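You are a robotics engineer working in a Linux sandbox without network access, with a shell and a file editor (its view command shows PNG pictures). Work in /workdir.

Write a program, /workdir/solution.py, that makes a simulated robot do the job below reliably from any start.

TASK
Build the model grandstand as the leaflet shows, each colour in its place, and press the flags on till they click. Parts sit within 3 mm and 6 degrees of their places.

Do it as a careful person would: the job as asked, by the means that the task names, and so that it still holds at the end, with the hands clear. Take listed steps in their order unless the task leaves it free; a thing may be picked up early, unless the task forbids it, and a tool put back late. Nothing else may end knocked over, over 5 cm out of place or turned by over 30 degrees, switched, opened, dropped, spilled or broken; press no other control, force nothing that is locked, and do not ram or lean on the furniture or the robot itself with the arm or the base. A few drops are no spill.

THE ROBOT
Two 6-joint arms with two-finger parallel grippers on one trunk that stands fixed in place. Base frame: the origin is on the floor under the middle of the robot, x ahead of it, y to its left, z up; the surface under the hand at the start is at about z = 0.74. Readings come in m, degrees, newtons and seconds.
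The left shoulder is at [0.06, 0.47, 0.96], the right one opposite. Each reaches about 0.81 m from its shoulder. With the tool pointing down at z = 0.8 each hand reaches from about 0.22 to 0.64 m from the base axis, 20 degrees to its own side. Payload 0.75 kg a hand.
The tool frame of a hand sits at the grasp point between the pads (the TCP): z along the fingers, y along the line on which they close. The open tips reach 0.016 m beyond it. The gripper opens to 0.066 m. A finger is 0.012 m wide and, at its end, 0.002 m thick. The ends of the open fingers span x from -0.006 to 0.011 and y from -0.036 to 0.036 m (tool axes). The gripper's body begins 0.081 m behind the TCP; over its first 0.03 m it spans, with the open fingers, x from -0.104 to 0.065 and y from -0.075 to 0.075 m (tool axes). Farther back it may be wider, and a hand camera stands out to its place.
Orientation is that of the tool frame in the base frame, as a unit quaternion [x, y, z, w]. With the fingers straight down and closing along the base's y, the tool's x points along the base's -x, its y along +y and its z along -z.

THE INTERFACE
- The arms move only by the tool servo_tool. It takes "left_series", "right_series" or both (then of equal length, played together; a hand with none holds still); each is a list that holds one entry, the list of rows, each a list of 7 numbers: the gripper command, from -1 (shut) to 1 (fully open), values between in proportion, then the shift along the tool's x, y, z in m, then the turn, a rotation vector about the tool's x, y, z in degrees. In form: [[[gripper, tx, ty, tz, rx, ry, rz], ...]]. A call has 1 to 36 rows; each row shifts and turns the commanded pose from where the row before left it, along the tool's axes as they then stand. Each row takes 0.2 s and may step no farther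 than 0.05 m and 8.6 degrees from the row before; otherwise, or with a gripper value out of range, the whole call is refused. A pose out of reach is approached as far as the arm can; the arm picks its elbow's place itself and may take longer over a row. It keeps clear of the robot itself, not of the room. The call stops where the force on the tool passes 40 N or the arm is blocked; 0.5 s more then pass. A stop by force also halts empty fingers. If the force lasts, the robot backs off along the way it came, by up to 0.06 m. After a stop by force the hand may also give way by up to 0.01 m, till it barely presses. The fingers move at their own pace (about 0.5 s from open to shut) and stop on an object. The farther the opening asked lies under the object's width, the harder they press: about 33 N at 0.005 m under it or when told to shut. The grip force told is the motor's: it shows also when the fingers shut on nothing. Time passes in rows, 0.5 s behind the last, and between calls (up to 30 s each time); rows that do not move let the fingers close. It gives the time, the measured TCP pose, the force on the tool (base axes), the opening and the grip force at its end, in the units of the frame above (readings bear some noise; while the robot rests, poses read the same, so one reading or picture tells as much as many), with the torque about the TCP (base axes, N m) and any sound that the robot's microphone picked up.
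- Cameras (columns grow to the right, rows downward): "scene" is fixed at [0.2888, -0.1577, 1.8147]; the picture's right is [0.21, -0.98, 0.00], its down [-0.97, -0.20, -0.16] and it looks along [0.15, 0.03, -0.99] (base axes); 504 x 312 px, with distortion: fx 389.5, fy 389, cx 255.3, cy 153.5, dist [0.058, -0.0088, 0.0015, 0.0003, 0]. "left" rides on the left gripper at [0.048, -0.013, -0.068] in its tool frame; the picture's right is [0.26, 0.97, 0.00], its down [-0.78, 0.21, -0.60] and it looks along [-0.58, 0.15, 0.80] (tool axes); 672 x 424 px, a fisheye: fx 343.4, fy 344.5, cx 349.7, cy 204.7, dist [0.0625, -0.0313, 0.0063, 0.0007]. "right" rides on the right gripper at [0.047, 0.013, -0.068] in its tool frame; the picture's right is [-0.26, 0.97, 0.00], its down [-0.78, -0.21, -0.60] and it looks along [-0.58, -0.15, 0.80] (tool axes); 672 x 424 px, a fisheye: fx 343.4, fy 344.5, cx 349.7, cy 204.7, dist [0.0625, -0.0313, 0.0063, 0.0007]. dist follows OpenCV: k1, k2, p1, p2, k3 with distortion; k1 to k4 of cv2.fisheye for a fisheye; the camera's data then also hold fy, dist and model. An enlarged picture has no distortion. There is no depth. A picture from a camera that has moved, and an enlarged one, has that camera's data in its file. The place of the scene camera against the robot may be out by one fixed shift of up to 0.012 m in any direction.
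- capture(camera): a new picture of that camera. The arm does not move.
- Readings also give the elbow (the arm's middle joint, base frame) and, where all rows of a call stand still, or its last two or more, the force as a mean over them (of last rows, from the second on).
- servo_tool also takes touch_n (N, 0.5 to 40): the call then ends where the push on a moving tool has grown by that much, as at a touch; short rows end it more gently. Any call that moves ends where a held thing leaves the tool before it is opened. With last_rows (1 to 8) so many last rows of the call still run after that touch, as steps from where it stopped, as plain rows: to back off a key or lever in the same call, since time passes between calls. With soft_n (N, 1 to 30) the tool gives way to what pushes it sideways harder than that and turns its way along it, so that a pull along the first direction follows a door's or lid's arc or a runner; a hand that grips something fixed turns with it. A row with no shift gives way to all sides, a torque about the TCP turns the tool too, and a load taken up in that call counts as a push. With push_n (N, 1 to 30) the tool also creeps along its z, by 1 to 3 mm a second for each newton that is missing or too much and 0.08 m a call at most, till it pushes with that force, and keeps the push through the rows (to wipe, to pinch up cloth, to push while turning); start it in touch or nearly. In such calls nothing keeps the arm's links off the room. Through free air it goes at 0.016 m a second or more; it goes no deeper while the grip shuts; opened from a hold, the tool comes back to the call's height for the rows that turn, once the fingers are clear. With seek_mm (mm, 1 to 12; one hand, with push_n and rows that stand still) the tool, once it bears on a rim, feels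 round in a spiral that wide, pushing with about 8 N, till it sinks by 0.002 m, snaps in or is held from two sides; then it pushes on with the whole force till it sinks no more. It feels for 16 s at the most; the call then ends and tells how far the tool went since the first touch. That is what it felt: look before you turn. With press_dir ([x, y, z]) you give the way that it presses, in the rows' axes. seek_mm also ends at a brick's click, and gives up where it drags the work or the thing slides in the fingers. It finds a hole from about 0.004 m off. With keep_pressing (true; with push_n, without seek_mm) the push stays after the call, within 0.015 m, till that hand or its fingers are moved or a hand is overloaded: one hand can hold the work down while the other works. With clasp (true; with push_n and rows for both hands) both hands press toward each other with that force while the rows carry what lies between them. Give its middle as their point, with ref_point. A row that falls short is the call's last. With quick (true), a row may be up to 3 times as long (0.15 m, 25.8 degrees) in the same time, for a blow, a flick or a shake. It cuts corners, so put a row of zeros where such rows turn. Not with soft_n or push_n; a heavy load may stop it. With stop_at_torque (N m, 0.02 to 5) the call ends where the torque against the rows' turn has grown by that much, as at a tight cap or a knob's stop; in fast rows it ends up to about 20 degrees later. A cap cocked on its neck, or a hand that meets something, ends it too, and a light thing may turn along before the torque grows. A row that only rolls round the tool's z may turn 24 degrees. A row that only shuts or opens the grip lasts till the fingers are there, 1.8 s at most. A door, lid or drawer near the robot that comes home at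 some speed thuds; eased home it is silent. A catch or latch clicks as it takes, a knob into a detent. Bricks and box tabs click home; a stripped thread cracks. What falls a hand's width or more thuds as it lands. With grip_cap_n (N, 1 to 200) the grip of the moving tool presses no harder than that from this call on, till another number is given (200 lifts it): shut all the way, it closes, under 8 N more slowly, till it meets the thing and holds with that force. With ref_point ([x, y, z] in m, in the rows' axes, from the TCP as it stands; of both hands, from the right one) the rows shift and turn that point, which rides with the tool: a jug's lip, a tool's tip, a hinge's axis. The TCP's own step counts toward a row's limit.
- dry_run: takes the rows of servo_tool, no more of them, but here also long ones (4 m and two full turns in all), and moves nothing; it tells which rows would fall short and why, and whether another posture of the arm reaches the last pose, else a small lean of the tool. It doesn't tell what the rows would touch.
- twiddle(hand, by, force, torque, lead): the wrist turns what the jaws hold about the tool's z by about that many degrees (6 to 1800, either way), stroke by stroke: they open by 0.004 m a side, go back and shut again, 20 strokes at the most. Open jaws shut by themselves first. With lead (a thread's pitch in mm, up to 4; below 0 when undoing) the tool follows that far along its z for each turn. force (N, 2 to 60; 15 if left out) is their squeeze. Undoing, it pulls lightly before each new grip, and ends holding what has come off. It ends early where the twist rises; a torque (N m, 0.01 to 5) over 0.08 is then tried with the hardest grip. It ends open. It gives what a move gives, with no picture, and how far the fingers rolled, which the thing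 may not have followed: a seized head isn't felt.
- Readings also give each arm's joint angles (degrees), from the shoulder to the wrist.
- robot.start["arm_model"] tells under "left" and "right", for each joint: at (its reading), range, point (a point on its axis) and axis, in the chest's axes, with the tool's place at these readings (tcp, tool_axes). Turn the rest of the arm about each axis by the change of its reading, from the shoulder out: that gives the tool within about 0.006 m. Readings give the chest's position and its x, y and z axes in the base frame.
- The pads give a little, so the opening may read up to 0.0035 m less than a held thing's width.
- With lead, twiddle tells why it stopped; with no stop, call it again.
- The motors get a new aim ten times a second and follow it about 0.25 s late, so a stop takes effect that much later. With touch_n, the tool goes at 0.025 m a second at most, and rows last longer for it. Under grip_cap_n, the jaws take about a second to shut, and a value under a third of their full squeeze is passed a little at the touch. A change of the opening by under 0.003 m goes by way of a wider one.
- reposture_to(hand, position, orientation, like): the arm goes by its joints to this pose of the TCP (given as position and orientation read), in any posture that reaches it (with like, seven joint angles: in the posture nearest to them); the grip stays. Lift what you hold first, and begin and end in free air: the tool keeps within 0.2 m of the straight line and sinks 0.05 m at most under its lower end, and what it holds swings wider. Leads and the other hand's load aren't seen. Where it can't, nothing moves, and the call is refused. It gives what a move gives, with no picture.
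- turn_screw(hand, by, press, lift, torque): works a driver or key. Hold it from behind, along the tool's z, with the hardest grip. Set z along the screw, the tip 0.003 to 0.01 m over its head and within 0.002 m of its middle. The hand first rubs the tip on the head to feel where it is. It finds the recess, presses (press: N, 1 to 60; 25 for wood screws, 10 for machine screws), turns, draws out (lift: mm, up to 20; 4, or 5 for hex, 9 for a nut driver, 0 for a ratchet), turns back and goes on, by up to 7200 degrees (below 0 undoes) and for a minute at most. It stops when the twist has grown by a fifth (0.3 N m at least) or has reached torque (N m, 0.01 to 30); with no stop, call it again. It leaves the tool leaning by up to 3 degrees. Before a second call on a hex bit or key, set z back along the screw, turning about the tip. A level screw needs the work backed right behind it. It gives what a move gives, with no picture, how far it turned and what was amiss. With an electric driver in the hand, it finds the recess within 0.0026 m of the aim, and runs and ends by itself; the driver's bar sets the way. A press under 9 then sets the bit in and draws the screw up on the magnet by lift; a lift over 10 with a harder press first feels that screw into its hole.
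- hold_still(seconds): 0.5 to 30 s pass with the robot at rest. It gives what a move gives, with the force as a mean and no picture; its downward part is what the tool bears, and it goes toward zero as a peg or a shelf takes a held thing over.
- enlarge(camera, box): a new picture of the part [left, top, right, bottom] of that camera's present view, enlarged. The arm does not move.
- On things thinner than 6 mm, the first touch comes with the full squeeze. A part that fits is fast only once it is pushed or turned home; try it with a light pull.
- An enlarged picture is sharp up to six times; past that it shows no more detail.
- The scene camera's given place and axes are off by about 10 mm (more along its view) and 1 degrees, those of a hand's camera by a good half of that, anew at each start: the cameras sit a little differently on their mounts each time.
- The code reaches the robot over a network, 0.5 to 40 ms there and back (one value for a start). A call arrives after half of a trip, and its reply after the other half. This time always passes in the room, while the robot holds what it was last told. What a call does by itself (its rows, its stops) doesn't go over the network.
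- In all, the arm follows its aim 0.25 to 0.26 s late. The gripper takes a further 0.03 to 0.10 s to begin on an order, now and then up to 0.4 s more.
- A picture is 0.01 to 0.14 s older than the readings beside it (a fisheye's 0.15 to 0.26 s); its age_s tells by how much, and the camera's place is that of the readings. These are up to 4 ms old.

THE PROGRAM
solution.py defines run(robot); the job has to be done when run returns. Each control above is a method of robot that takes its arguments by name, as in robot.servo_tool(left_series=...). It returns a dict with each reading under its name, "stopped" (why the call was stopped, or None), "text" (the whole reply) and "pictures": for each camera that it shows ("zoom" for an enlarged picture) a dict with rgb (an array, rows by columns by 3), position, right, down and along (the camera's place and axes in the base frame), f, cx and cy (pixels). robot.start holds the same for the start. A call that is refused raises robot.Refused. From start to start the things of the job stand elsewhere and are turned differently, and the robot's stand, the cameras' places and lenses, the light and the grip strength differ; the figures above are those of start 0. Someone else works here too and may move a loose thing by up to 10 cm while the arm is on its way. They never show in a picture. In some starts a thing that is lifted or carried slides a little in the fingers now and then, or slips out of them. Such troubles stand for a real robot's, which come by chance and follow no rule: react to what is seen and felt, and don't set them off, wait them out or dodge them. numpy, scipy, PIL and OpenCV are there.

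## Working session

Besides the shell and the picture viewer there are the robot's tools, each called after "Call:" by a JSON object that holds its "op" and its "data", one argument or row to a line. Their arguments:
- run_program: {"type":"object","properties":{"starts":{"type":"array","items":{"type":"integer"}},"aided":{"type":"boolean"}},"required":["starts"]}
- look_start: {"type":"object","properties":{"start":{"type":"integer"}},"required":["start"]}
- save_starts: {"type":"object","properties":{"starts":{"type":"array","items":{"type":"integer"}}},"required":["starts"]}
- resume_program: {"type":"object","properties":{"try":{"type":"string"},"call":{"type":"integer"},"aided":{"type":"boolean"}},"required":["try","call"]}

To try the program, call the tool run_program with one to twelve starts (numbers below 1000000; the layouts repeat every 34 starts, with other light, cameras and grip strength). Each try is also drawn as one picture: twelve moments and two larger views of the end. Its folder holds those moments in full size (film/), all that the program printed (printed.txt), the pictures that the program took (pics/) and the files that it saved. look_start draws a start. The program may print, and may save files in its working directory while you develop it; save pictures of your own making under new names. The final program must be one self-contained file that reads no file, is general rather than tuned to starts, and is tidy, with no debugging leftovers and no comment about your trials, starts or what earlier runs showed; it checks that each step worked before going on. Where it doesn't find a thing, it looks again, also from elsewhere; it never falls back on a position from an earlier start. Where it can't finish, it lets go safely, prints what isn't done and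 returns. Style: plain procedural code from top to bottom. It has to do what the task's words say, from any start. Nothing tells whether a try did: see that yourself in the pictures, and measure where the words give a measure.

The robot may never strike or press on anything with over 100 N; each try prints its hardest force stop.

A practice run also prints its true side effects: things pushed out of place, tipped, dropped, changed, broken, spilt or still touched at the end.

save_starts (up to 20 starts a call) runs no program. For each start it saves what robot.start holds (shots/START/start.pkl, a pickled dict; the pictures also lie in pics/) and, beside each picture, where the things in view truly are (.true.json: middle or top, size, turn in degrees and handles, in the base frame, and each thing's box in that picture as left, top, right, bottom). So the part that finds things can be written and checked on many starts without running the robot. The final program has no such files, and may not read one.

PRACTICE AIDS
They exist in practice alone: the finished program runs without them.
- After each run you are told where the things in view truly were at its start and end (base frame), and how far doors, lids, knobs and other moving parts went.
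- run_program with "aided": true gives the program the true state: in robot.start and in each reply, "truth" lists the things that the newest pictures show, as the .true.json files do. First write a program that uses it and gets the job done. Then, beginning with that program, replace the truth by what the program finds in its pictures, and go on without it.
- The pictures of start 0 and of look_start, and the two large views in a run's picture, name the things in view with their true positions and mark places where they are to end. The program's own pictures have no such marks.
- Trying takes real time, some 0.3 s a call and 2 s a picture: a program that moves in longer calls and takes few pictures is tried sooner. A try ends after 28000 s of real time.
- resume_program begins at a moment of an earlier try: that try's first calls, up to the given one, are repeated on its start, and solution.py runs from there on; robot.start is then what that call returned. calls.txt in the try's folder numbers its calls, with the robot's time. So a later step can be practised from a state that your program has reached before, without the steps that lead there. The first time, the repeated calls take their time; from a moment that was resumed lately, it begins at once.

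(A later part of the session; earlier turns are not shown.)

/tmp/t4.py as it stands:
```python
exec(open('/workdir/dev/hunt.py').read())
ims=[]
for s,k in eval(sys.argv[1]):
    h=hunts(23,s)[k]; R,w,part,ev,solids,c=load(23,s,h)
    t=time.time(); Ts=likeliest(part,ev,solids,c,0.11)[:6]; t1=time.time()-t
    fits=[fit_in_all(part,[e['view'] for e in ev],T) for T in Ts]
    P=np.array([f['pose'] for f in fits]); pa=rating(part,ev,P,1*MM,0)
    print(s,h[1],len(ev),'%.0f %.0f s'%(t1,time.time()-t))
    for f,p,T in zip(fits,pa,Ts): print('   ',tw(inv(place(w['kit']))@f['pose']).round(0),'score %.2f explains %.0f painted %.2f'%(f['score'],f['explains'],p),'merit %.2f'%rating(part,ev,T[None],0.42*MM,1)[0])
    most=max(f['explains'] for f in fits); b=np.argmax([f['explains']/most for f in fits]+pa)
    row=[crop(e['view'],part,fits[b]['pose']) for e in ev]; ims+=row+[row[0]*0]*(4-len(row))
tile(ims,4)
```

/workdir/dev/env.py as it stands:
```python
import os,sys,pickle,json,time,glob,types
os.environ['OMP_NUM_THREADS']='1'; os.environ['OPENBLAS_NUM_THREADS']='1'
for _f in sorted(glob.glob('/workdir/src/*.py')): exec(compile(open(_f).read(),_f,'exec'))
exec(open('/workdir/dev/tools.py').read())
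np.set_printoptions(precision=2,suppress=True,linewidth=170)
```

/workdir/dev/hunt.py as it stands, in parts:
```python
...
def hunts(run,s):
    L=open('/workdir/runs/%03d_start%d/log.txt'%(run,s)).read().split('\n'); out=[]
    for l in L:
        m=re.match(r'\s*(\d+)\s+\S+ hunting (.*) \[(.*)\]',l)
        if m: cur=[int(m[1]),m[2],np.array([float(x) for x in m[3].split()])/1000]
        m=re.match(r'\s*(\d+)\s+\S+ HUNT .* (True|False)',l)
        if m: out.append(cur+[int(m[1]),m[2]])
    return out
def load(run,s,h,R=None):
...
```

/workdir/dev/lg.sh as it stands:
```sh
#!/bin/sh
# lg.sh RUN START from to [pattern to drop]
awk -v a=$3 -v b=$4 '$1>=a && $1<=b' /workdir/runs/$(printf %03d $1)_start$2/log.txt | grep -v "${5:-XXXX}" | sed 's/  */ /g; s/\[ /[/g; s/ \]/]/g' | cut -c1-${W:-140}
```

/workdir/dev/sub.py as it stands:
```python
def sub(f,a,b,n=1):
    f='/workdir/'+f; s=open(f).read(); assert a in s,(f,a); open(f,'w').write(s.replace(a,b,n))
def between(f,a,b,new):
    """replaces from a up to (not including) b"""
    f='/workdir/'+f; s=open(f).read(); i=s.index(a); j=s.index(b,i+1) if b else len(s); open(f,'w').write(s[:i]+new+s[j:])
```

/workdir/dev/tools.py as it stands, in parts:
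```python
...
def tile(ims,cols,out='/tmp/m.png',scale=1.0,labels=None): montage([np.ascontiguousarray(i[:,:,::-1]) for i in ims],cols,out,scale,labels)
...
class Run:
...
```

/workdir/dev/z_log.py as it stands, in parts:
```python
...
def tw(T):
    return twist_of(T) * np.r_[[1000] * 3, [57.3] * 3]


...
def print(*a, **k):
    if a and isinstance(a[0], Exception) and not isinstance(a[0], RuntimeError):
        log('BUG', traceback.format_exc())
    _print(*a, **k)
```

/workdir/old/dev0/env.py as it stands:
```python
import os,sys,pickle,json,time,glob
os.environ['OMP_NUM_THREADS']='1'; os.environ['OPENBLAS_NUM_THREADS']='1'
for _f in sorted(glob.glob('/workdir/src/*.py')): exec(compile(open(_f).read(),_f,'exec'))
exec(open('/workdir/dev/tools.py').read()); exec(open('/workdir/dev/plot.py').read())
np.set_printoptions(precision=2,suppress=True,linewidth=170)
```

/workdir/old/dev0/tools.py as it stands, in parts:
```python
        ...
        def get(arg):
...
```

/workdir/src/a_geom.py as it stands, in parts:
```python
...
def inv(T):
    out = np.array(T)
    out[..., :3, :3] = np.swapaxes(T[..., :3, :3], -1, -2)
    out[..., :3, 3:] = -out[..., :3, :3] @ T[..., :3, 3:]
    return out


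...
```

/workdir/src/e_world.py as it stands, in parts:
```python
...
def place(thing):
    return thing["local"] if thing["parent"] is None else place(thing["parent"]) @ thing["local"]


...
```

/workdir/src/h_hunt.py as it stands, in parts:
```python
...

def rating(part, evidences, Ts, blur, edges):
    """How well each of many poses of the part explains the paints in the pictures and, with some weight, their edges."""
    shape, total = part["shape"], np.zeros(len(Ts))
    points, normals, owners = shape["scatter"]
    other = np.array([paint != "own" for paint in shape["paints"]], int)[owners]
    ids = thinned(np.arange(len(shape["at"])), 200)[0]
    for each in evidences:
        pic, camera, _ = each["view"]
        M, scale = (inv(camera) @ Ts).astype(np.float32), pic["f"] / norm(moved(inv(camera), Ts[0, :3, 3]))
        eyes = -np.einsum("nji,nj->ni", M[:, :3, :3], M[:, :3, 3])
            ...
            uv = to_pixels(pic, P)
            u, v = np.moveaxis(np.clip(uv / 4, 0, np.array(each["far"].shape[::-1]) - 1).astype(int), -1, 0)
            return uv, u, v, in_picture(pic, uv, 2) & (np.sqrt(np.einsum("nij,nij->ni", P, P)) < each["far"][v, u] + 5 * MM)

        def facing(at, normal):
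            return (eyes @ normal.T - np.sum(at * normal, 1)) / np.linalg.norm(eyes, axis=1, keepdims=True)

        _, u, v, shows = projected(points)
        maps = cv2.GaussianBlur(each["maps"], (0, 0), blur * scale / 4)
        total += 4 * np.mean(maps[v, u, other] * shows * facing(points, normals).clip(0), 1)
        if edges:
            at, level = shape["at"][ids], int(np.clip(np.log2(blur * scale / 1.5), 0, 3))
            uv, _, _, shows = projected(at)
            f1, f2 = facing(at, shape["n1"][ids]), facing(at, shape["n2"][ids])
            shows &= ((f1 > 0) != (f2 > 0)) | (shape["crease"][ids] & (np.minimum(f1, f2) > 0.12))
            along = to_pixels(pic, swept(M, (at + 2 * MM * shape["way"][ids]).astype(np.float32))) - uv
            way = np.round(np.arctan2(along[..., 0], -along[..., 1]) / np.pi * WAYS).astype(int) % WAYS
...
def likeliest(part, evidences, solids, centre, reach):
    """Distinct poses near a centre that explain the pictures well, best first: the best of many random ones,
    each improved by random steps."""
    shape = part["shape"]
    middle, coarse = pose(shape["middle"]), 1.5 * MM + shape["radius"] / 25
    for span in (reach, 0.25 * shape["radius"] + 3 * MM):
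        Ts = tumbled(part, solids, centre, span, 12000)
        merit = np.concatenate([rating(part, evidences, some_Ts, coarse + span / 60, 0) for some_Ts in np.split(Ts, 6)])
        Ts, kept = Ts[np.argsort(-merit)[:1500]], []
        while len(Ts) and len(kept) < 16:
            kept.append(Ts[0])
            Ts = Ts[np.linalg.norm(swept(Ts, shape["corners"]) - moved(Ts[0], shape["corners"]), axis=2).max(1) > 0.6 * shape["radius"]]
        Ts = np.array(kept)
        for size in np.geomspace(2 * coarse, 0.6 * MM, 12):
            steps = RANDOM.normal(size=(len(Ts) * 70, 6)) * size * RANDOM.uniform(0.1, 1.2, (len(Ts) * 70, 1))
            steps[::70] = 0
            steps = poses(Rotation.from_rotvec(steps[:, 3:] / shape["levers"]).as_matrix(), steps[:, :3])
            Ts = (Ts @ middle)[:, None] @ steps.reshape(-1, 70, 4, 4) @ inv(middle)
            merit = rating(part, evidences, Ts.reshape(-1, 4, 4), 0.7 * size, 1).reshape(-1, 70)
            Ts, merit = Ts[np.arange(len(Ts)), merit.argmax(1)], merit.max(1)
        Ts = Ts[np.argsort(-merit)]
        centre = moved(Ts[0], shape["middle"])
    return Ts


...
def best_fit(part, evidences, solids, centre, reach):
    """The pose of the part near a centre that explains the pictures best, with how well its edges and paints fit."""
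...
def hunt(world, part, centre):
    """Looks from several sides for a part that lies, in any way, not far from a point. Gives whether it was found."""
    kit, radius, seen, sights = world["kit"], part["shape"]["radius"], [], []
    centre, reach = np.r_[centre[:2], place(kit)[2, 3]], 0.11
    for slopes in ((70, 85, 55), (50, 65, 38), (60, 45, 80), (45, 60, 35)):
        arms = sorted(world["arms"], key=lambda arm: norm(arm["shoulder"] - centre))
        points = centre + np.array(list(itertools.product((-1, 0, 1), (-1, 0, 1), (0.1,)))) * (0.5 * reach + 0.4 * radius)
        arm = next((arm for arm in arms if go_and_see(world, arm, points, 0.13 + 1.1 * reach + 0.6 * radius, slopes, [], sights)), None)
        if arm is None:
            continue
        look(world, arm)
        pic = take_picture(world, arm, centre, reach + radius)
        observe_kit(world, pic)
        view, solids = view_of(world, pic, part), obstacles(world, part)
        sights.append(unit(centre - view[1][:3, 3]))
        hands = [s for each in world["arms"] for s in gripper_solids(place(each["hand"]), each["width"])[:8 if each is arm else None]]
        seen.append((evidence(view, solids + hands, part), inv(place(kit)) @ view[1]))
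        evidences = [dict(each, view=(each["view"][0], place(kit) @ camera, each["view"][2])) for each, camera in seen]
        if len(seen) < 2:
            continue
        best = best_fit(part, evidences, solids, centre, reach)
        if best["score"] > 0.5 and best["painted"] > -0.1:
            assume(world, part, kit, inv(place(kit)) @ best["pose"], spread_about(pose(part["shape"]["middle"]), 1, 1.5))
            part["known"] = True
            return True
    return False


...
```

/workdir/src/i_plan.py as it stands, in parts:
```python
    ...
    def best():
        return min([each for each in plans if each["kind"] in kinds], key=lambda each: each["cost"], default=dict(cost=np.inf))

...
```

View /tmp/m.png

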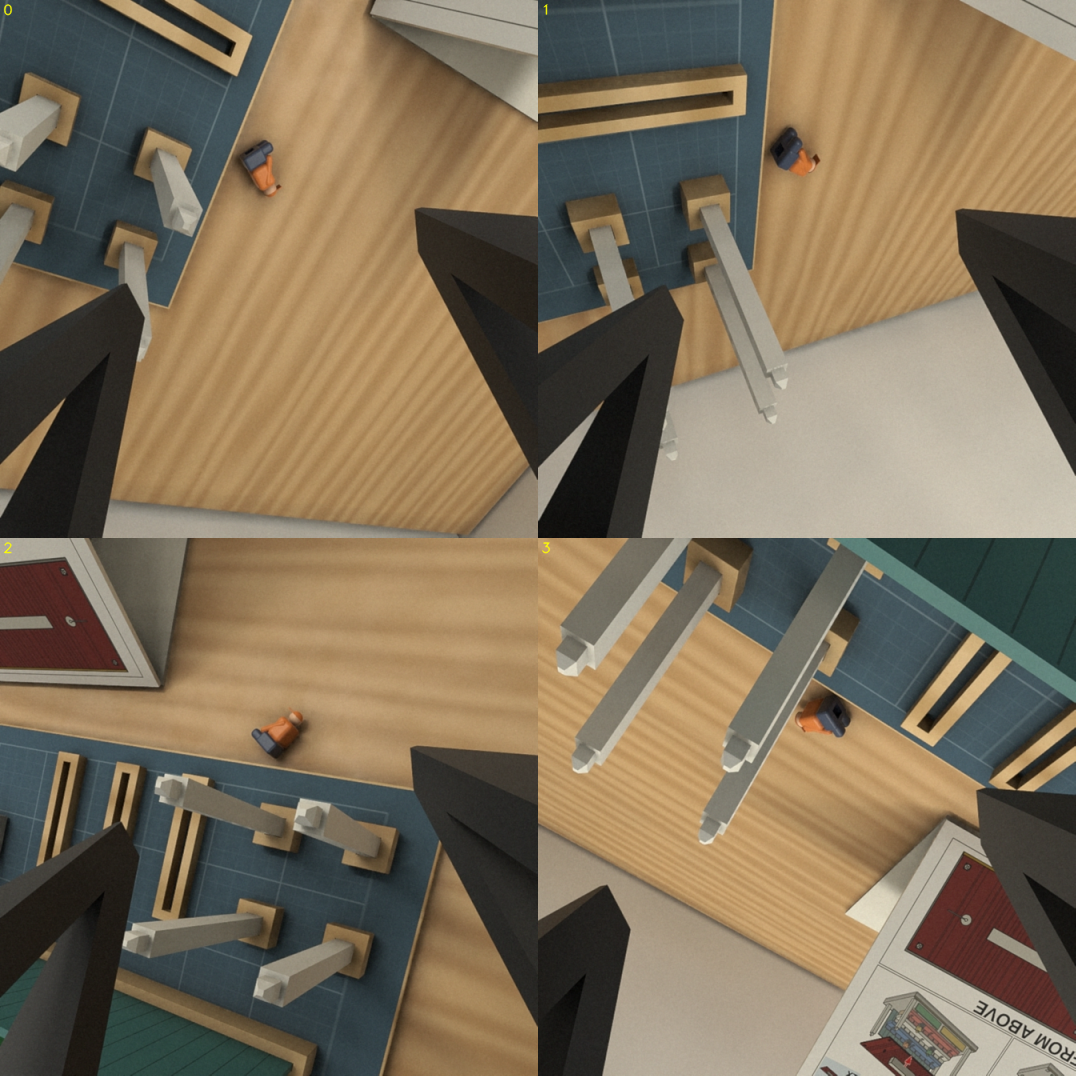

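```bash
cd /workdir; python - <<'E'
exec(open('/workdir/dev/sub.py').read())
sub('src/h_hunt.py','''def rating(part, evidences, Ts, blur, edges):
    """How well each of many poses of the part explains the paints in the pictures and, with some weight, their edges."""''','''def rating(part, evidences, Ts, blur, edges, worst=-1.0):
    """How well each of many poses of the part explains the paints in the pictures and, with some weight, their edges.
    A wrong paint counts no less than `worst`."""''')
sub('src/h_hunt.py','cv2.GaussianBlur(each["maps"], (0, 0)','cv2.GaussianBlur(each["maps"].clip(worst), (0, 0)')
sub('src/h_hunt.py','some_Ts, coarse + span / 60, 0)','some_Ts, coarse + span / 60, 0, -0.03)')
sub('src/h_hunt.py','0.7 * size, 1).reshape','0.7 * size, 1, -0.25).reshape')
E
sed -i 's/most=max(f\[.explains.\] for f in fits)/most=max([50]+[f["explains"] for f in fits])/' /tmp/t4.py
python /tmp/t4.py "((13,0),(10,0),(9,1),(14,1))"
```

```text
13 orange figure 4 3 4 s
    [ 142. -323.  -16.  -70.   94. -114.] score 0.39 explains -11 painted -0.01 merit 0.16
    [ 143. -323.  -17.  -49.   94.  -94.] score 0.70 explains 357 painted 0.02 merit 0.16
    [ 143. -323.  -17.  -48.   94.  -94.] score 0.70 explains 357 painted 0.02 merit 0.14
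    [ 143. -323.  -17.  -48.   94.  -94.] score 0.69 explains 354 painted 0.02 merit 0.13
    [ 145. -321.  -22.   77.   25.   49.] score 0.29 explains -129 painted -0.03 merit 0.19
    [ 143. -323.  -17.  -49.   94.  -94.] score 0.69 explains 354 painted 0.02 merit 0.13
10 left flag 4 3 4 s
    [-149.  111.  -17.   -0.    1.  -30.] score 0.75 explains 551 painted 0.31 merit 0.55
    [-149.  111.  -17.   -0.    1.  -30.] score 0.75 explains 557 painted 0.31 merit 0.53
    [-149.  111.  -17.   -0.    1.  -30.] score 0.75 explains 557 painted 0.31 merit 0.49
    [-149.  111.  -17.   -0.    1.  -30.] score 0.75 explains 558 painted 0.31 merit 0.49
    [-149.  112.  -17.   -1.    1.  -40.] score 0.65 explains 357 painted 0.30 merit 0.43
    [-149.  111.  -18.   -1.    1.  -63.] score 0.58 explains 130 painted 0.14 merit 0.19
9 right flag 4 3 4 s
    [ 198. -338.  -24.    0.   -0.  160.] score 0.77 explains 597 painted 0.22 merit 0.41
    [ 198. -338.  -24.    0.   -0.  160.] score 0.77 explains 594 painted 0.22 merit 0.36
    [ 198. -338.  -24.    0.   -0.  160.] score 0.77 explains 599 painted 0.22 merit 0.14
    [ 195. -344.  -23.  -30.    6.  -29.] score 0.34 explains -66 painted 0.11 merit 0.17
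    [ 200. -338.  -22.  -27.    1.  -27.] score 0.33 explains -106 painted 0.13 merit 0.17
    [ 196. -344.  -27.  -28.    6.  -28.] score 0.35 explains -83 painted 0.09 merit 0.18
14 left flag 4 3 4 s
    [-160.  -45.  -18.    0.    0.   -1.] score 0.79 explains 713 painted 0.27 merit 0.57
    [-160.  -45.  -18.   -0.    0.   27.] score 0.62 explains 320 painted 0.18 merit 0.33
    [-160.  -45.  -18.   -0.   -0. -102.] score 0.61 explains 232 painted -0.02 merit 0.12
    [-160.  -45.  -18.   -0.    0.  -60.] score 0.59 explains 185 painted -0.00 merit 0.15
    [-160.  -45.  -18.    0.    0.  104.] score 0.57 explains 201 painted -0.03 merit 0.05
    [-160.  -38.  -14.   -0.  -49.  167.] score 0.28 explains -162 painted 0.10 merit 0.18
```

View /tmp/m.png

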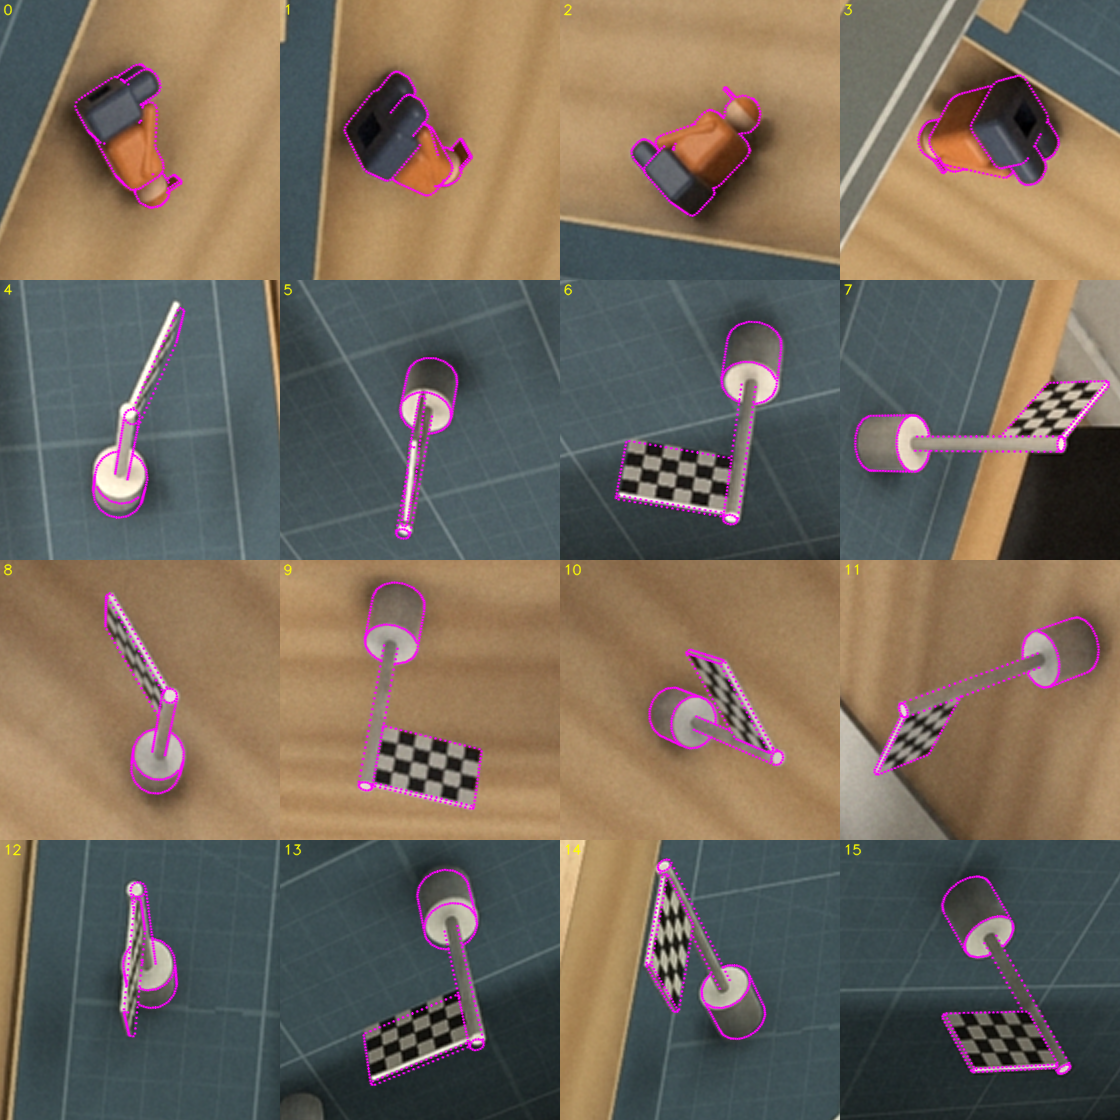

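```bash
cd /workdir; cat > /tmp/t5.py <<'E'
exec(open('/workdir/dev/hunt.py').read())
for s,ks in eval(sys.argv[1]):
    R=Run(23,s); H=hunts(23,s)
    for k in ks:
        if k>=len(H): continue
        h=H[k]; R,w,part,ev,solids,c=load(23,s,h,R)
        for n in range(2,len(ev)+1):
            b=best_fit(part,ev[:n],solids,c,0.11)
            print(s,k,h[1],h[4],n,tw(inv(place(w['kit']))@b['pose']).round(0),'score %.2f explains %.0f painted %.2f'%(b['score'],b['explains'],b['painted']),flush=True)
            if b['score']>0.65: break
E
(python /tmp/t5.py "((0,(0,1,2,3,4,5,6,9,12,18,19,20,21,22)),)" > /tmp/o1 &  python /tmp/t5.py "((4,(0,)),(5,(0,1)),(9,(0,1)),(10,(0,1)),(13,(0,1,2,3,16,17,18)),(14,(0,1)))" > /tmp/o2; wait); cat /tmp/o1 /tmp/o2; grep -c hunting runs/023_start0/log.txt runs/023_start13/log.txt
```

```text
0 0 yellow figure False 2 [-138.  -38.   -6.   13.  -86.   14.] score 0.36 explains -24 painted -0.13
0 0 yellow figure False 3 [-153.  -43.  -18.   -0.    0. -162.] score 0.72 explains 334 painted 0.04
0 1 left flag True 2 [-120. -188.  -18.    0.   -0. -110.] score 0.85 explains 412 painted 0.46
0 2 right flag False 2 [-191. -102.  -36.   -0. -126.  114.] score 0.29 explains -107 painted -0.06
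0 2 right flag False 3 [-229. -132.  -40.   51.   10.   -3.] score 0.22 explains -196 painted -0.17
0 2 right flag False 4 [-194.  -48.  -14.   94.    8.   -8.] score 0.26 explains -64 painted -0.40
0 3 right flag False 2 [ -9. 432. -19.  63.  44.  58.] score 0.00 explains -21 painted -0.29
0 3 right flag False 3 [ 27. 427. -20. -58. -73.  57.] score 0.24 explains -103 painted -0.21
0 3 right flag False 4 [-11. 428. -15. -61. -75.  59.] score 0.24 explains -209 painted -0.59
0 4 right flag False 2 [127. 255.   4. -11. 143.  79.] score 0.26 explains -57 painted -0.47
0 4 right flag False 3 [ 119.  256.  -39.   27. -125.  120.] score 0.21 explains -225 painted -0.03
0 4 right flag False 4 [ 125.  290.  -31. -103.   12.    3.] score 0.22 explains -273 painted -0.01
0 5 right flag False 2 [  56. -280.   -7.   47.   79.   46.] score 0.37 explains -14 painted -0.40
0 5 right flag False 3 [ 128. -332.  -32.  -56.  -69.  -98.] score 0.21 explains -146 painted -0.01
0 5 right flag False 4 [ 133. -275.  -15.   39.  -80.  -43.] score 0.29 explains -65 painted -0.25
0 6 right flag False 2 [-13. 425. -13.  85.  14. 101.] score 0.00 explains 8 painted -0.16
0 6 right flag False 3 [ -3. 431. -22.   3.  24. -84.] score 0.22 explains -78 painted -0.26
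0 6 right flag False 4 [-35. 418. -35. -33.  85. -35.] score 0.27 explains -168 painted -0.06
0 9 right flag False 2 [-192.  423.  -31.   59.    8.  -15.] score 0.29 explains -56 painted -0.12
0 9 right flag False 3 [-199.  402.  -38.   44.   16.   -9.] score 0.25 explains -52 painted -0.13
0 9 right flag False 4 [-194.  329.  -13.  -15. -111. -129.] score 0.37 explains 91 painted -0.33
0 12 right flag False 2 [-93. 427. -15.  55. -84. -59.] score 0.27 explains -45 painted -0.35
0 12 right flag False 3 [ -5. 433. -20. -18.  51. -76.] score 0.20 explains -110 painted -0.30
0 12 right flag False 4 [-113.  421.  -42.  -81.   60.  -78.] score 0.22 explains -271 painted -0.04
0 18 right flag False 2 [ 114. -331.   -6.   -4.  -93. -113.] score 0.40 explains 13 painted -0.33
0 18 right flag False 3 [  60. -337.  -32.   55.   53.   80.] score 0.30 explains -73 painted -0.03
0 18 right flag False 4 [  56. -345.  -32.  -84.   51.  -93.] score 0.34 explains -74 painted -0.00
0 19 right flag False 2 [-45. 419.  -8.  88.  19. 101.] score 0.00 explains -4 painted -0.15
0 19 right flag False 3 [-71. 422. -34. -86. -70.  64.] score 0.18 explains -189 painted -0.00
0 19 right flag False 4 [-76. 423. -31. -91. -72.  72.] score 0.17 explains -318 painted -0.04
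0 20 right flag False 2 [142. 281. -36.  62. -18.   9.] score 0.24 explains -75 painted -0.16
0 20 right flag False 3 [134. 381. -41.  62. -12.  22.] score 0.17 explains -130 painted -0.05
0 20 right flag False 4 [ 156.  191.  -30.   14.  106. -126.] score 0.32 explains -11 painted -0.06
0 21 right flag False 2 [  80. -289.   12.   -5.  119.    2.] score 0.45 explains 2 painted -0.11
0 21 right flag False 3 [  41. -348.  -23.   70.   61.   80.] score 0.30 explains -35 painted -0.19
0 21 right flag False 4 [  81. -402.  -21.   -0.   88.   -1.] score 0.35 explains -28 painted -0.50
0 22 right flag False 2 [-222.  309.  -21.   51.   40.  -18.] score 0.00 explains -2 painted 0.03
0 22 right flag False 3 [-199.  266.    3.  -34. -113.  -90.] score 0.32 explains -3 painted -0.18
0 22 right flag False 4 [-198.  359.    4.   90.   -5.    3.] score 0.26 explains -88 painted -0.63
4 0 yellow board True 2 [-92.  25.  16.   7. 180.  -0.] score 0.67 explains 300 painted 0.70
5 0 red row True 2 [-100.  183.  -18.    2.    0. -177.] score 0.74 explains 853 painted 1.10
5 1 left flag True 2 [-191. -243.  -11. -122.  -22. -110.] score 0.87 explains 419 painted 0.53
9 0 red row True 2 [-161.  -57.  -18.   -3.   -0.  179.] score 0.73 explains 925 painted 1.07
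9 1 right flag False 2 [ 198. -339.  -25.    0.    0.  160.] score 0.77 explains 326 painted 0.30
10 0 left flag False 2 [-150.  110.  -17.   -1.    1.  -26.] score 0.67 explains 145 painted 0.14
10 1 left flag False 2 [-149.  111.  -17.    1.    1.  129.] score 0.59 explains 73 painted 0.11
10 1 left flag False 3 [-149.  111.  -18.   -0.    0.  -29.] score 0.82 explains 465 painted 0.27
13 0 orange figure False 2 [ 143. -323.  -17.  -49.   94.  -95.] score 0.72 explains 192 painted 0.07
13 1 orange figure False 2 [ 144. -322.  -19.   12.   94.  -40.] score 0.44 explains 24 painted -0.21
13 1 orange figure False 3 [ 143. -323.  -17.  -49.   94.  -95.] score 0.72 explains 268 painted -0.16
13 2 orange figure False 2 [ 143. -323.  -17.   32.   86.  -16.] score 0.40 explains 6 painted -0.16
13 2 orange figure False 3 [ 143. -323.  -17.  -48.   94.  -95.] score 0.73 explains 274 painted -0.12
13 3 orange figure False 2 [ 144. -321.  -20.   12.   90.  -42.] score 0.42 explains 15 painted -0.22
13 3 orange figure False 3 [ 143. -323.  -17.  -48.   94.  -95.] score 0.73 explains 278 painted -0.14
14 0 left flag True 2 [-183. -376.  -18.   -0.    0.   78.] score 0.83 explains 368 painted 0.37
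14 1 left flag False 2 [-161.  -45.  -19.   -0.   -0.   -1.] score 0.84 explains 337 painted 0.34
runs/023_start0/log.txt:44
runs/023_start13/log.txt:16
```

```bash
cd /workdir; cat > /tmp/t6.py <<'E'
exec(open('/workdir/dev/hunt.py').read())
R=Run(23,4); h=hunts(23,4)[0]; R,w,part,ev,solids,c=load(23,4,h,R)
ims=[big(e['view'][0],1) for e in ev]
idx=[o['index'] for o in R.obs if o.get('thing') in ('wall',) and o['index'] in R.taken]
idx=sorted(set(idx)); print(idx)
for i in idx[:1]+idx[4:7]:
    p=R.pic(i); im=big(p,1)
    if im.shape[0]!=672: im=np.vstack([im,np.zeros((672-im.shape[0],672,3),np.uint8)])
    ims.append(im)
tile(ims,3,scale=0.66)
E
python /tmp/t6.py
```

```text
[328, 331, 335, 338, 339, 342, 343, 345, 346, 348, 349, 351, 352, 354, 355, 357, 358, 362, 363]
```

View /tmp/m.png

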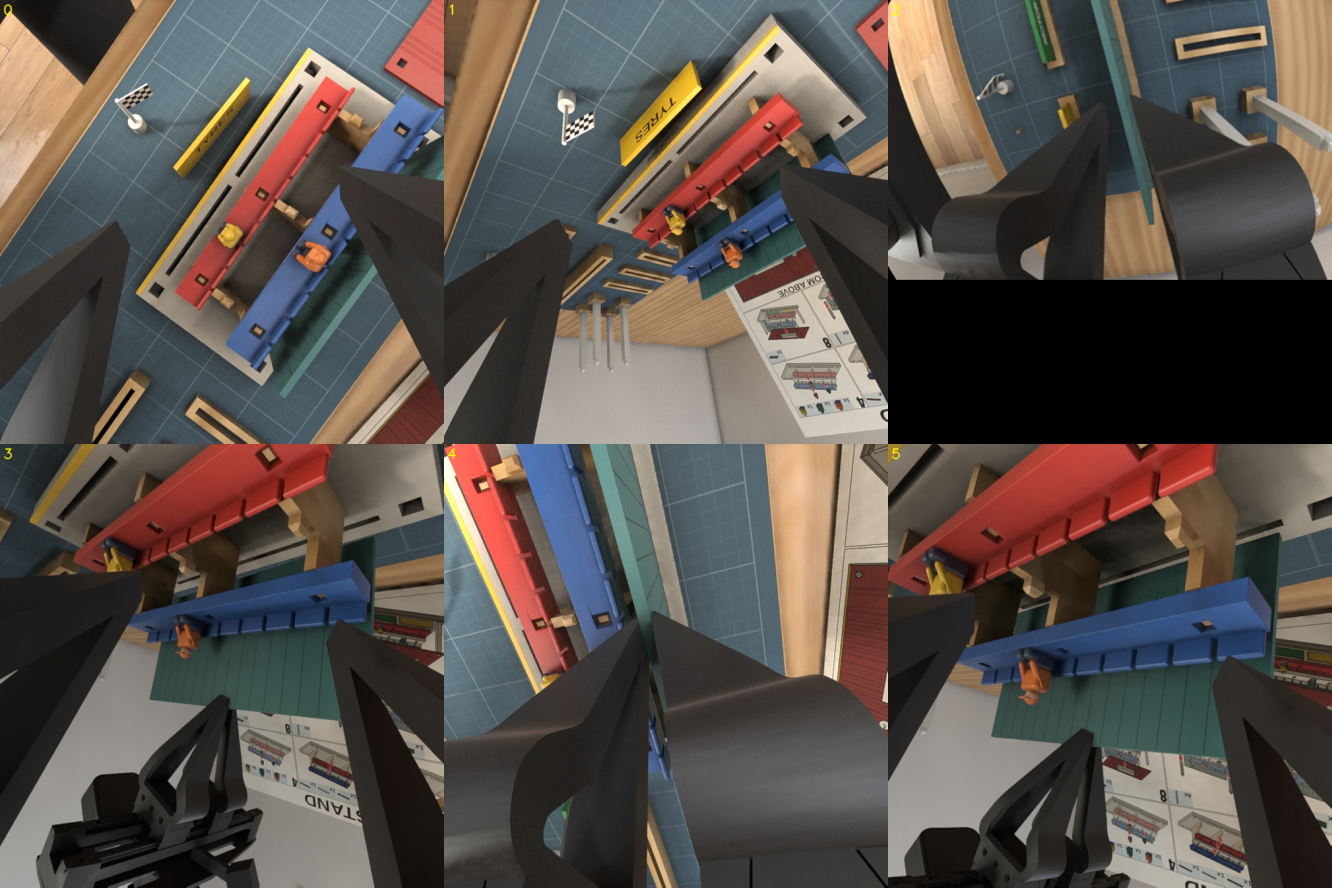

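```bash
cd /workdir; python - <<'E'
exec(open('/workdir/dev/sub.py').read())
sub('src/h_hunt.py','''if best["score"] > 0.5 and best["painted"] > -0.1:''','''if best["score"] > 0.78 - 0.065 * len(seen) and best["painted"] > -0.25:''')
E
dev/lg.sh 23 14 86 135 'fit.*kit' | sed 's/ sd.*//' | head -70; echo; dev/lg.sh 23 9 592 607 'fit.*kit' | sed 's/ sd.*//'
```

```text
 86 145.0 fingers r 60.0 -> 60.0
 87 147.3 drive r 7 free miss [-2.1 0.59 -3.8] 0.73 F [17.4 11.1 -4.8] w 60.0
 89 147.3 fit 88 R left frame score 0.82 n 388 strain 2.5 d [-0.68 -0.12 -1.21 1.24 -0.17 -0.02]
 89 147.3 fit 89 L left frame score 0.86 n 392 strain 0.3 d [-0.04 0.04 0. -0.03 0.01 0.11]
 89 147.3 off left frame [-0.25 0.09 0.02 0.07 -0.04 0.21]
 89 147.3 STEP left frame
 89 147.3 PLAN left frame left 2.1 pad [-5. 0. 37.] w 6.0 tilt 45 az 0 build 
 90 153.9 drive r 24 free miss [-0.41 -0.22 3.54] 0.32 F [6.1 2.1 2.] w 60.0
 91 155.1 fingers l 14.0 -> 14.5
 92 160.6 drive l 23 free miss [-0.17 -1.55 3.52] 0.65 F [-7.3 12.2 2.7] w 14.5
 93 160.6 fit 93 L left frame score 0.72 n 305 strain 0.5 d [-0.04 -0.02 0.04 0.07 -0.25 0.22]
 94 162.1 drive l 2 free miss [-1.69 -0.25 -0.78] 0.41 F [-2.4 5.1 4.5] w 14.5
 95 163.2 drive l 1 free miss [0. -0.24 -0.06] 0.23 F [3.1 -7.1 -2.3] w 14.5
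 96 165.3 drive l 6 free miss [1.09 -0.43 1.69] 0.18 F [-8.7 13.2 3.5] w 14.5
 97 165.3 fit 97 L left frame score 0.82 n 394 strain 0.8 d [-0.1 -0.03 0.04 -0.05 -0.11 -0.]
 98 166.6 drive l 1 free miss [-0.91 0.16 -3.93] 0.36 F [-7.5 14.7 3.8] w 14.5
 99 167.7 drive l 1 free miss [0.47 0.49 -2.71] 0.31 F [4.3 -4.9 -4.7] w 14.5
 100 168.8 drive l 1 free miss [-0.31 0.75 -2.71] 0.27 F [11.6 -20.3 -7.7] w 14.5
 101 170.0 drive l 1 free miss [1.37 -1.28 3.2] 0.24 F [-4.9 8.8 0.4] w 14.5
 102 171.1 drive l 1 free miss [1.27 -1.38 3.2] 0.26 F [5.4 -9.9 -3.1] w 14.5
 102 171.1 TROUBLE the fingers don't get to the left frame
 103 172.2 drive l 1 CONTACT miss [0.39 -0.09 0.51] 0.27 F [-4.1 8.2 0.4] w 14.5
 104 174.3 drive l 6 free miss [-0.37 1.11 -1.28] 0.15 F [9.9 -16. -6.5] w 14.5
 104 174.3 STEP left frame
 104 174.3 PLAN left frame left 2.2 pad [-5. 0. 37.] w 6.0 tilt 45 az 0 build 
 104 174.3 fingers l 14.0 -> 14.5
 105 182.7 drive l 33 free miss [1.14 1.57 -1.46] 0.54 F [0.1 1.2 2.8] w 14.5
 106 182.7 fit 106 L left frame score 0.76 n 259 strain 1.0 d [-0.04 0.08 -0.07 0.05 0.11 -0.07]
 107 184.1 drive l 2 free miss [0.25 0.07 -2.02] 0.24 F [-3.6 6. 4.4] w 14.5
 108 186.0 drive l 5 free miss [1.26 0.1 1.62] 0.26 F [-8.2 12.8 3.5] w 14.5
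 109 186.0 fit 109 L left frame score 0.79 n 241 strain 1.4 d [0.01 0.11 -0.07 -0.02 0.08 -0.04]
 110 187.3 drive l 1 free miss [0.8 -1.01 0.6] 0.22 F [-4.8 8.5 3.1] w 14.5
 111 188.4 drive l 1 free miss [-0.69 -1.43 0.61] 0.20 F [3.5 -5.3 -3.1] w 14.5
 112 189.5 drive l 1 free miss [-1.19 -0.25 -1.19] 0.22 F [-4.8 7.8 0.4] w 14.5
 113 190.6 drive l 1 free miss [-1.09 0.05 -2.29] 0.26 F [-8.9 12.6 2.4] w 14.5
 114 191.9 drive l 1 free miss [1.58 -3.45 6.63] 0.88 F [7.7 -12.5 -3.4] w 14.5
 114 191.9 TROUBLE the fingers don't get to the left frame
 115 193.0 drive l 1 CONTACT miss [-0.2 -0.19 0.5] 0.16 F [-5.6 9. 0.2] w 14.5
 116 195.1 drive l 6 free miss [-0.55 1.67 -3.25] 0.55 F [9.6 -17.7 -6.] w 14.5
 116 195.1 STEP left frame
 116 195.1 PLAN left frame left 3.8 pad [17.5 0. 50.] w 6.0 tilt 60 az 0 build 
 116 195.1 fingers l 14.0 -> 14.5
 117 198.0 drive l 7 free miss [0.1 -1.7 3.39] 0.38 F [-0.1 -0.4 2.8] w 14.5
 118 198.0 fit 118 L left frame score 0.76 n 269 strain 0.3 d [0.05 0.04 -0.08 0.01 0. 0.02]
 119 199.4 drive l 2 free miss [0.03 -1.24 -0.93] 0.25 F [-6.7 10.5 4.] w 14.5
 120 201.8 drive l 7 free miss [0.63 -1.62 0.61] 0.08 F [-5.7 8. 3.5] w 14.5
 121 201.8 fit 121 L left frame score 0.78 n 273 strain 2.8 d [-0.59 0.05 0.06 -0.03 -0.06 0.03]
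 122 203.0 drive l 1 free miss [0.29 -1.56 1.62] 0.26 F [5.1 -7.9 -5.4] w 14.5
 123 204.1 drive l 1 free miss [1.29 -0.95 2.32] 0.39 F [8. -14.5 -6.] w 14.5
 124 205.2 drive l 1 free miss [0.97 -0.25 -1.79] 0.40 F [-4.5 7.6 3.9] w 14.5
 125 206.4 drive l 1 free miss [0.78 -0.78 -2.79] 0.43 F [1. -0.6 -4.4] w 14.5
 126 207.5 drive l 1 free miss [0.68 -0.59 -2.49] 0.30 F [11. -18.1 -9.2] w 14.5
 126 207.5 TROUBLE the fingers don't get to the left frame
 127 208.6 drive l 1 CONTACT miss [0.79 -0.97 2.2] 0.36 F [-0.4 1.3 -0.8] w 14.5
 128 210.9 drive l 7 free miss [-0.5 -0.01 -1.15] 0.35 F [9.9 -15.4 -6.6] w 14.5
 128 210.9 STEP left frame
 128 210.9 PLAN left frame left 3.8 pad [-26. 0. 25.] w 6.0 tilt 45 az 0 build 
 128 210.9 fingers l 14.0 -> 14.5
 129 219.3 drive l 34 free miss [0.3 2.09 3.29] 0.33 F [-2.1 4.3 3.2] w 14.5
 130 219.3 fit 130 L left frame score 0.72 n 303 strain 0.2 d [-0.03 -0.02 0.03 0.03 -0.01 0.02]
 131 220.7 drive l 2 free miss [-0.68 -1.28 0.67] 0.41 F [-4. 6.9 2.3] w 14.5
 132 222.6 drive l 5 free miss [2.22 0.99 0.89] 0.35 F [-8.3 12.3 3.9] w 14.5
 133 222.6 fit 133 L left frame score 0.82 n 266 strain 1.7 d [-0.04 -0.07 -0.02 0.1 -0.11 0.05]
 134 223.9 drive l 1 free miss [1.22 -0.15 -0.01] 0.23 F [-6.6 12.6 3.3] w 14.5
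 135 225.0 drive l 1 free miss [-0.27 0.88 -1.41] 0.27 F [9.3 -16.7 -6.8] w 14.5

 592 955.6 fit 591 R front left post score 0.73 n 115 strain 1.0 d [-0.33 0.49 -1.1 -0.05 0.28 -0.36]
 592 955.6 fit 592 L front left post score 0.92 n 88 strain 1.8 d [0.52 -0.57 -0.06 -0.31 -0.13 -0.3]
 592 955.6 off front left post [0.22 -0.19 1.38 -0.17 -0.08 -0.51]
 592 955.6 STEP back right post
 592 955.6 PLAN back right post right 0.9 pad [0. 0. 98.33] w 10.0 tilt 15 az 0 build 
 593 961.3 drive l 17 free miss [-0.29 0.51 -0.64] 0.09 F [6.9 -1.6 2.3] w 66.0
 593 961.3 fingers r 18.0 -> 17.8
 594 967.9 drive r 28 free miss [3.81 -1.09 5.38] 0.27 F [11.4 0. -1.1] w 17.8
 595 967.9 fit 595 R back right post score 0.79 n 171 strain 0.9 d [-0.16 0.06 0.25 0.04 -0.14 0.78]
 596 969.3 drive r 2 free miss [1.27 -1.7 -0.63] 0.66 F [1.6 0.9 3.6] w 17.8
 597 970.5 drive r 1 free miss [1.25 -2.2 1.85] 0.09 F [8.4 -0.7 -3.7] w 17.8
 598 971.6 drive r 1 free miss [1.44 -0.7 1.76] 0.15 F [-1.5 0.2 0.] w 17.8
 599 972.7 drive r 1 free miss [1.33 -0.59 1.86] 0.04 F [2.3 0.2 -3.8] w 17.8
 600 975.1 drive r 7 free miss [1.4 2.25 -0.61] 0.29 F [1.9 0.1 3.9] w 17.8
 601 975.1 fit 601 R back right post score 0.72 n 169 strain 1.2 d [0.03 0.03 -0.15 -0.15 -0.07 -0.26]
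 602 976.4 drive r 1 free miss [2.36 0.53 3.17] 0.27 F [9.9 0. -3.6] w 17.8
 603 977.5 drive r 1 free miss [-0.34 0.92 -0.1] 0.34 F [2.2 1. 3.4] w 17.8
 604 978.6 drive r 1 free miss [1.56 -0.82 0.43] 0.67 F [2.8 0.2 -1.1] w 17.8
 605 979.8 drive r 1 free miss [-0.95 0.41 -1.05] 0.13 F [-0.2 -0.6 -2.2] w 17.8
 606 980.9 drive r 1 free miss [3.75 -0.05 4.4] 0.40 F [-0.5 0.8 0.3] w 17.8
 606 980.9 TROUBLE the fingers don't get to the back right post
 607 982.1 drive r 1 CONTACT miss [0.2 -0.29 0.2] 0.34 F [-2.8 0.1 -2.9] w 17.8
```

```bash
cd /workdir; dev/lg.sh 23 13 985 1035 'fit' | sed 's/ sd.*//' | head -60; python - <<'E'
exec(open('/workdir/dev/env.py').read())
R=Run(23,13); print(R.w['arms'][0]['stem'])
print([(o['index'],o['arm']) for o in R.obs if o.get('thing') is None and 'arm' in o and 990<o['index']<1032])
E
```

```text
 985 1806.9 drive r 24 free miss [-0.87 1.01 2.87] 0.40 F [-15.9 -7.2 -3.3] w 9.0
 986 1813.5 drive l 27 free miss [-2.72 -0.92 -2.12] 0.60 F [-8.5 5.6 3.1] w 65.5
 986 1813.5 fingers l 66.0 -> 65.5
 989 1816.4 drive r 8 free miss [-2.89 -1.49 -4.59] 0.96 F [-12.8 -6.3 0.4] w 9.0
 990 1818.7 drive r 7 free miss [0.5 1.68 1.73] 0.48 F [-16.9 -7.3 -2.2] w 9.0
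 992 1818.7 off back right post [2.45 -1.49 17.2 -0.49 -0.15 0.1]
 993 1820.7 drive r 3 free miss [-2.66 0.18 -2.53] 0.39 F [6.6 2.1 2.6] w 9.0
 994 1822.9 drive r 6 CONTACT miss [-0.35 0.11 -0.73] 0.26 F [4.2 2.9 2.7] w 9.0
 996 1822.9 off back right post [-0.05 -0.39 7.28 -0.3 0.18 0.32]
 997 1825.2 drive r 5 CONTACT miss [-0.49 -0.1 1.95] 0.32 F [-12.5 -6. 3.5] w 9.0
 999 1825.2 off back right post [0.7 -0.03 1.49 -0.21 -0.62 0.21]
1000 1827.2 drive r 3 CONTACT miss [1. 0.73 5.24] 0.45 F [-9.9 -5.5 4.6] w 9.0
1002 1827.2 off back right post [1.45 -0.54 1.51 0.27 -0.5 0.22]
1003 1829.6 drive r 5 CONTACT miss [1.73 0.8 8.27] 0.76 F [11.2 4.5 9.1] w 9.0
1005 1829.6 off back right post [0.94 -0.35 1.59 0.74 -0.08 -1.48]
1006 1832.2 drive r 6 CONTACT miss [0.41 1.97 11.73] 0.98 F [13.7 6.6 5.] w 9.0
1008 1832.2 off back right post [1.17 -0.62 1.77 -0.03 0.02 0.16]
1009 1835.2 drive r 8 CONTACT miss [1.71 5.13 13.71] 1.54 F [7.1 5. 15.9] w 9.4
1011 1835.2 off back right post [1.63 -0.73 2. 0.81 2.13 0.19]
1012 1837.9 drive r 6 CONTACT miss [-0.62 0.63 -0.24] 0.22 F [18.8 8.2 -0.9] w 9.0
1013 1839.2 drive r 2 free miss [1.06 0.46 2.23] 0.21 F [18.7 8.4 -1.5] w 9.0
1014 1841.8 drive r 8 free miss [0.67 1.7 1.05] 0.15 F [-15.4 -6.6 -0.5] w 9.0
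1016 1841.8 off back right post [6.31 -5.68 17.98 -2.92 -2.43 -0.01]
1017 1846.3 drive r 15 free miss [0.11 -0.33 0.43] 0.36 F [-10.1 -4.4 -0.6] w 9.0
1018 1848.4 drive r 6 CONTACT miss [1.7 0.59 6.86] 0.71 F [7. 3.3 11.2] w 9.0
1020 1848.4 off back right post [8.99 -1.66 15.45 0.05 -2.6 -1.2]
1021 1853.1 drive r 15 CONTACT miss [-0.78 0.56 -1.15] 0.26 F [-2.6 -1.7 1.9] w 9.0
1023 1853.1 off back right post [-16.8 -0.28 0.05 -1.51 9.24 -3.18]
1025 1864.0 drive r 43 CONTACT miss [1.89 0.26 2.29] 0.49 F [1.2 0.6 6.7] w 9.0
1027 1864.0 off back right post [2.35 -1.77 9.79 -0.8 0.53 0.91]
1028 1867.8 drive r 11 CONTACT miss [1.9 -0.09 4.29] 0.67 F [2.6 0.1 8.4] w 9.0
1030 1867.8 off back right post [1.03 0.33 10.19 0.27 -0.19 -0.27]
1031 1870.2 drive r 4 CONTACT miss [1.43 -0.7 2.63] 0.53 F [-1.1 -0.3 -5.6] w 9.0
1031 1870.2 TROUBLE the back right post doesn't go in
1032 1871.2 STEP back right post
1032 1871.2 PLAN back right post right 0.4 pad [-9.25 2.43 103.85] w 10.0 tilt 22 az 87 build 
1033 1877.6 drive l 27 free miss [1.91 1.96 0.59] 0.54 F [6.6 -3.5 2.7] w 65.5
1034 1879.2 drive r 3 free miss [0.48 0.79 4.1] 0.57 F [-2.1 -1.1 -4.5] w 9.0
1035 1884.7 drive l 22 free miss [-0.22 0.63 -0.98] 0.27 F [-11.4 5.6 0.7] w 65.5
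1035 1884.7 fingers l 66.0 -> 65.5
0.19973534990081251
[(991, 1), (992, 0), (995, 1), (996, 0), (998, 1), (999, 0), (1001, 1), (1002, 0), (1004, 1), (1005, 0), (1007, 1), (1008, 0), (1010, 1), (1011, 0), (1015, 1), (1016, 0), (1019, 1), (1020, 0), (1022, 1), (1023, 0), (1026, 1), (1027, 0), (1029, 1), (1030, 0)]
```

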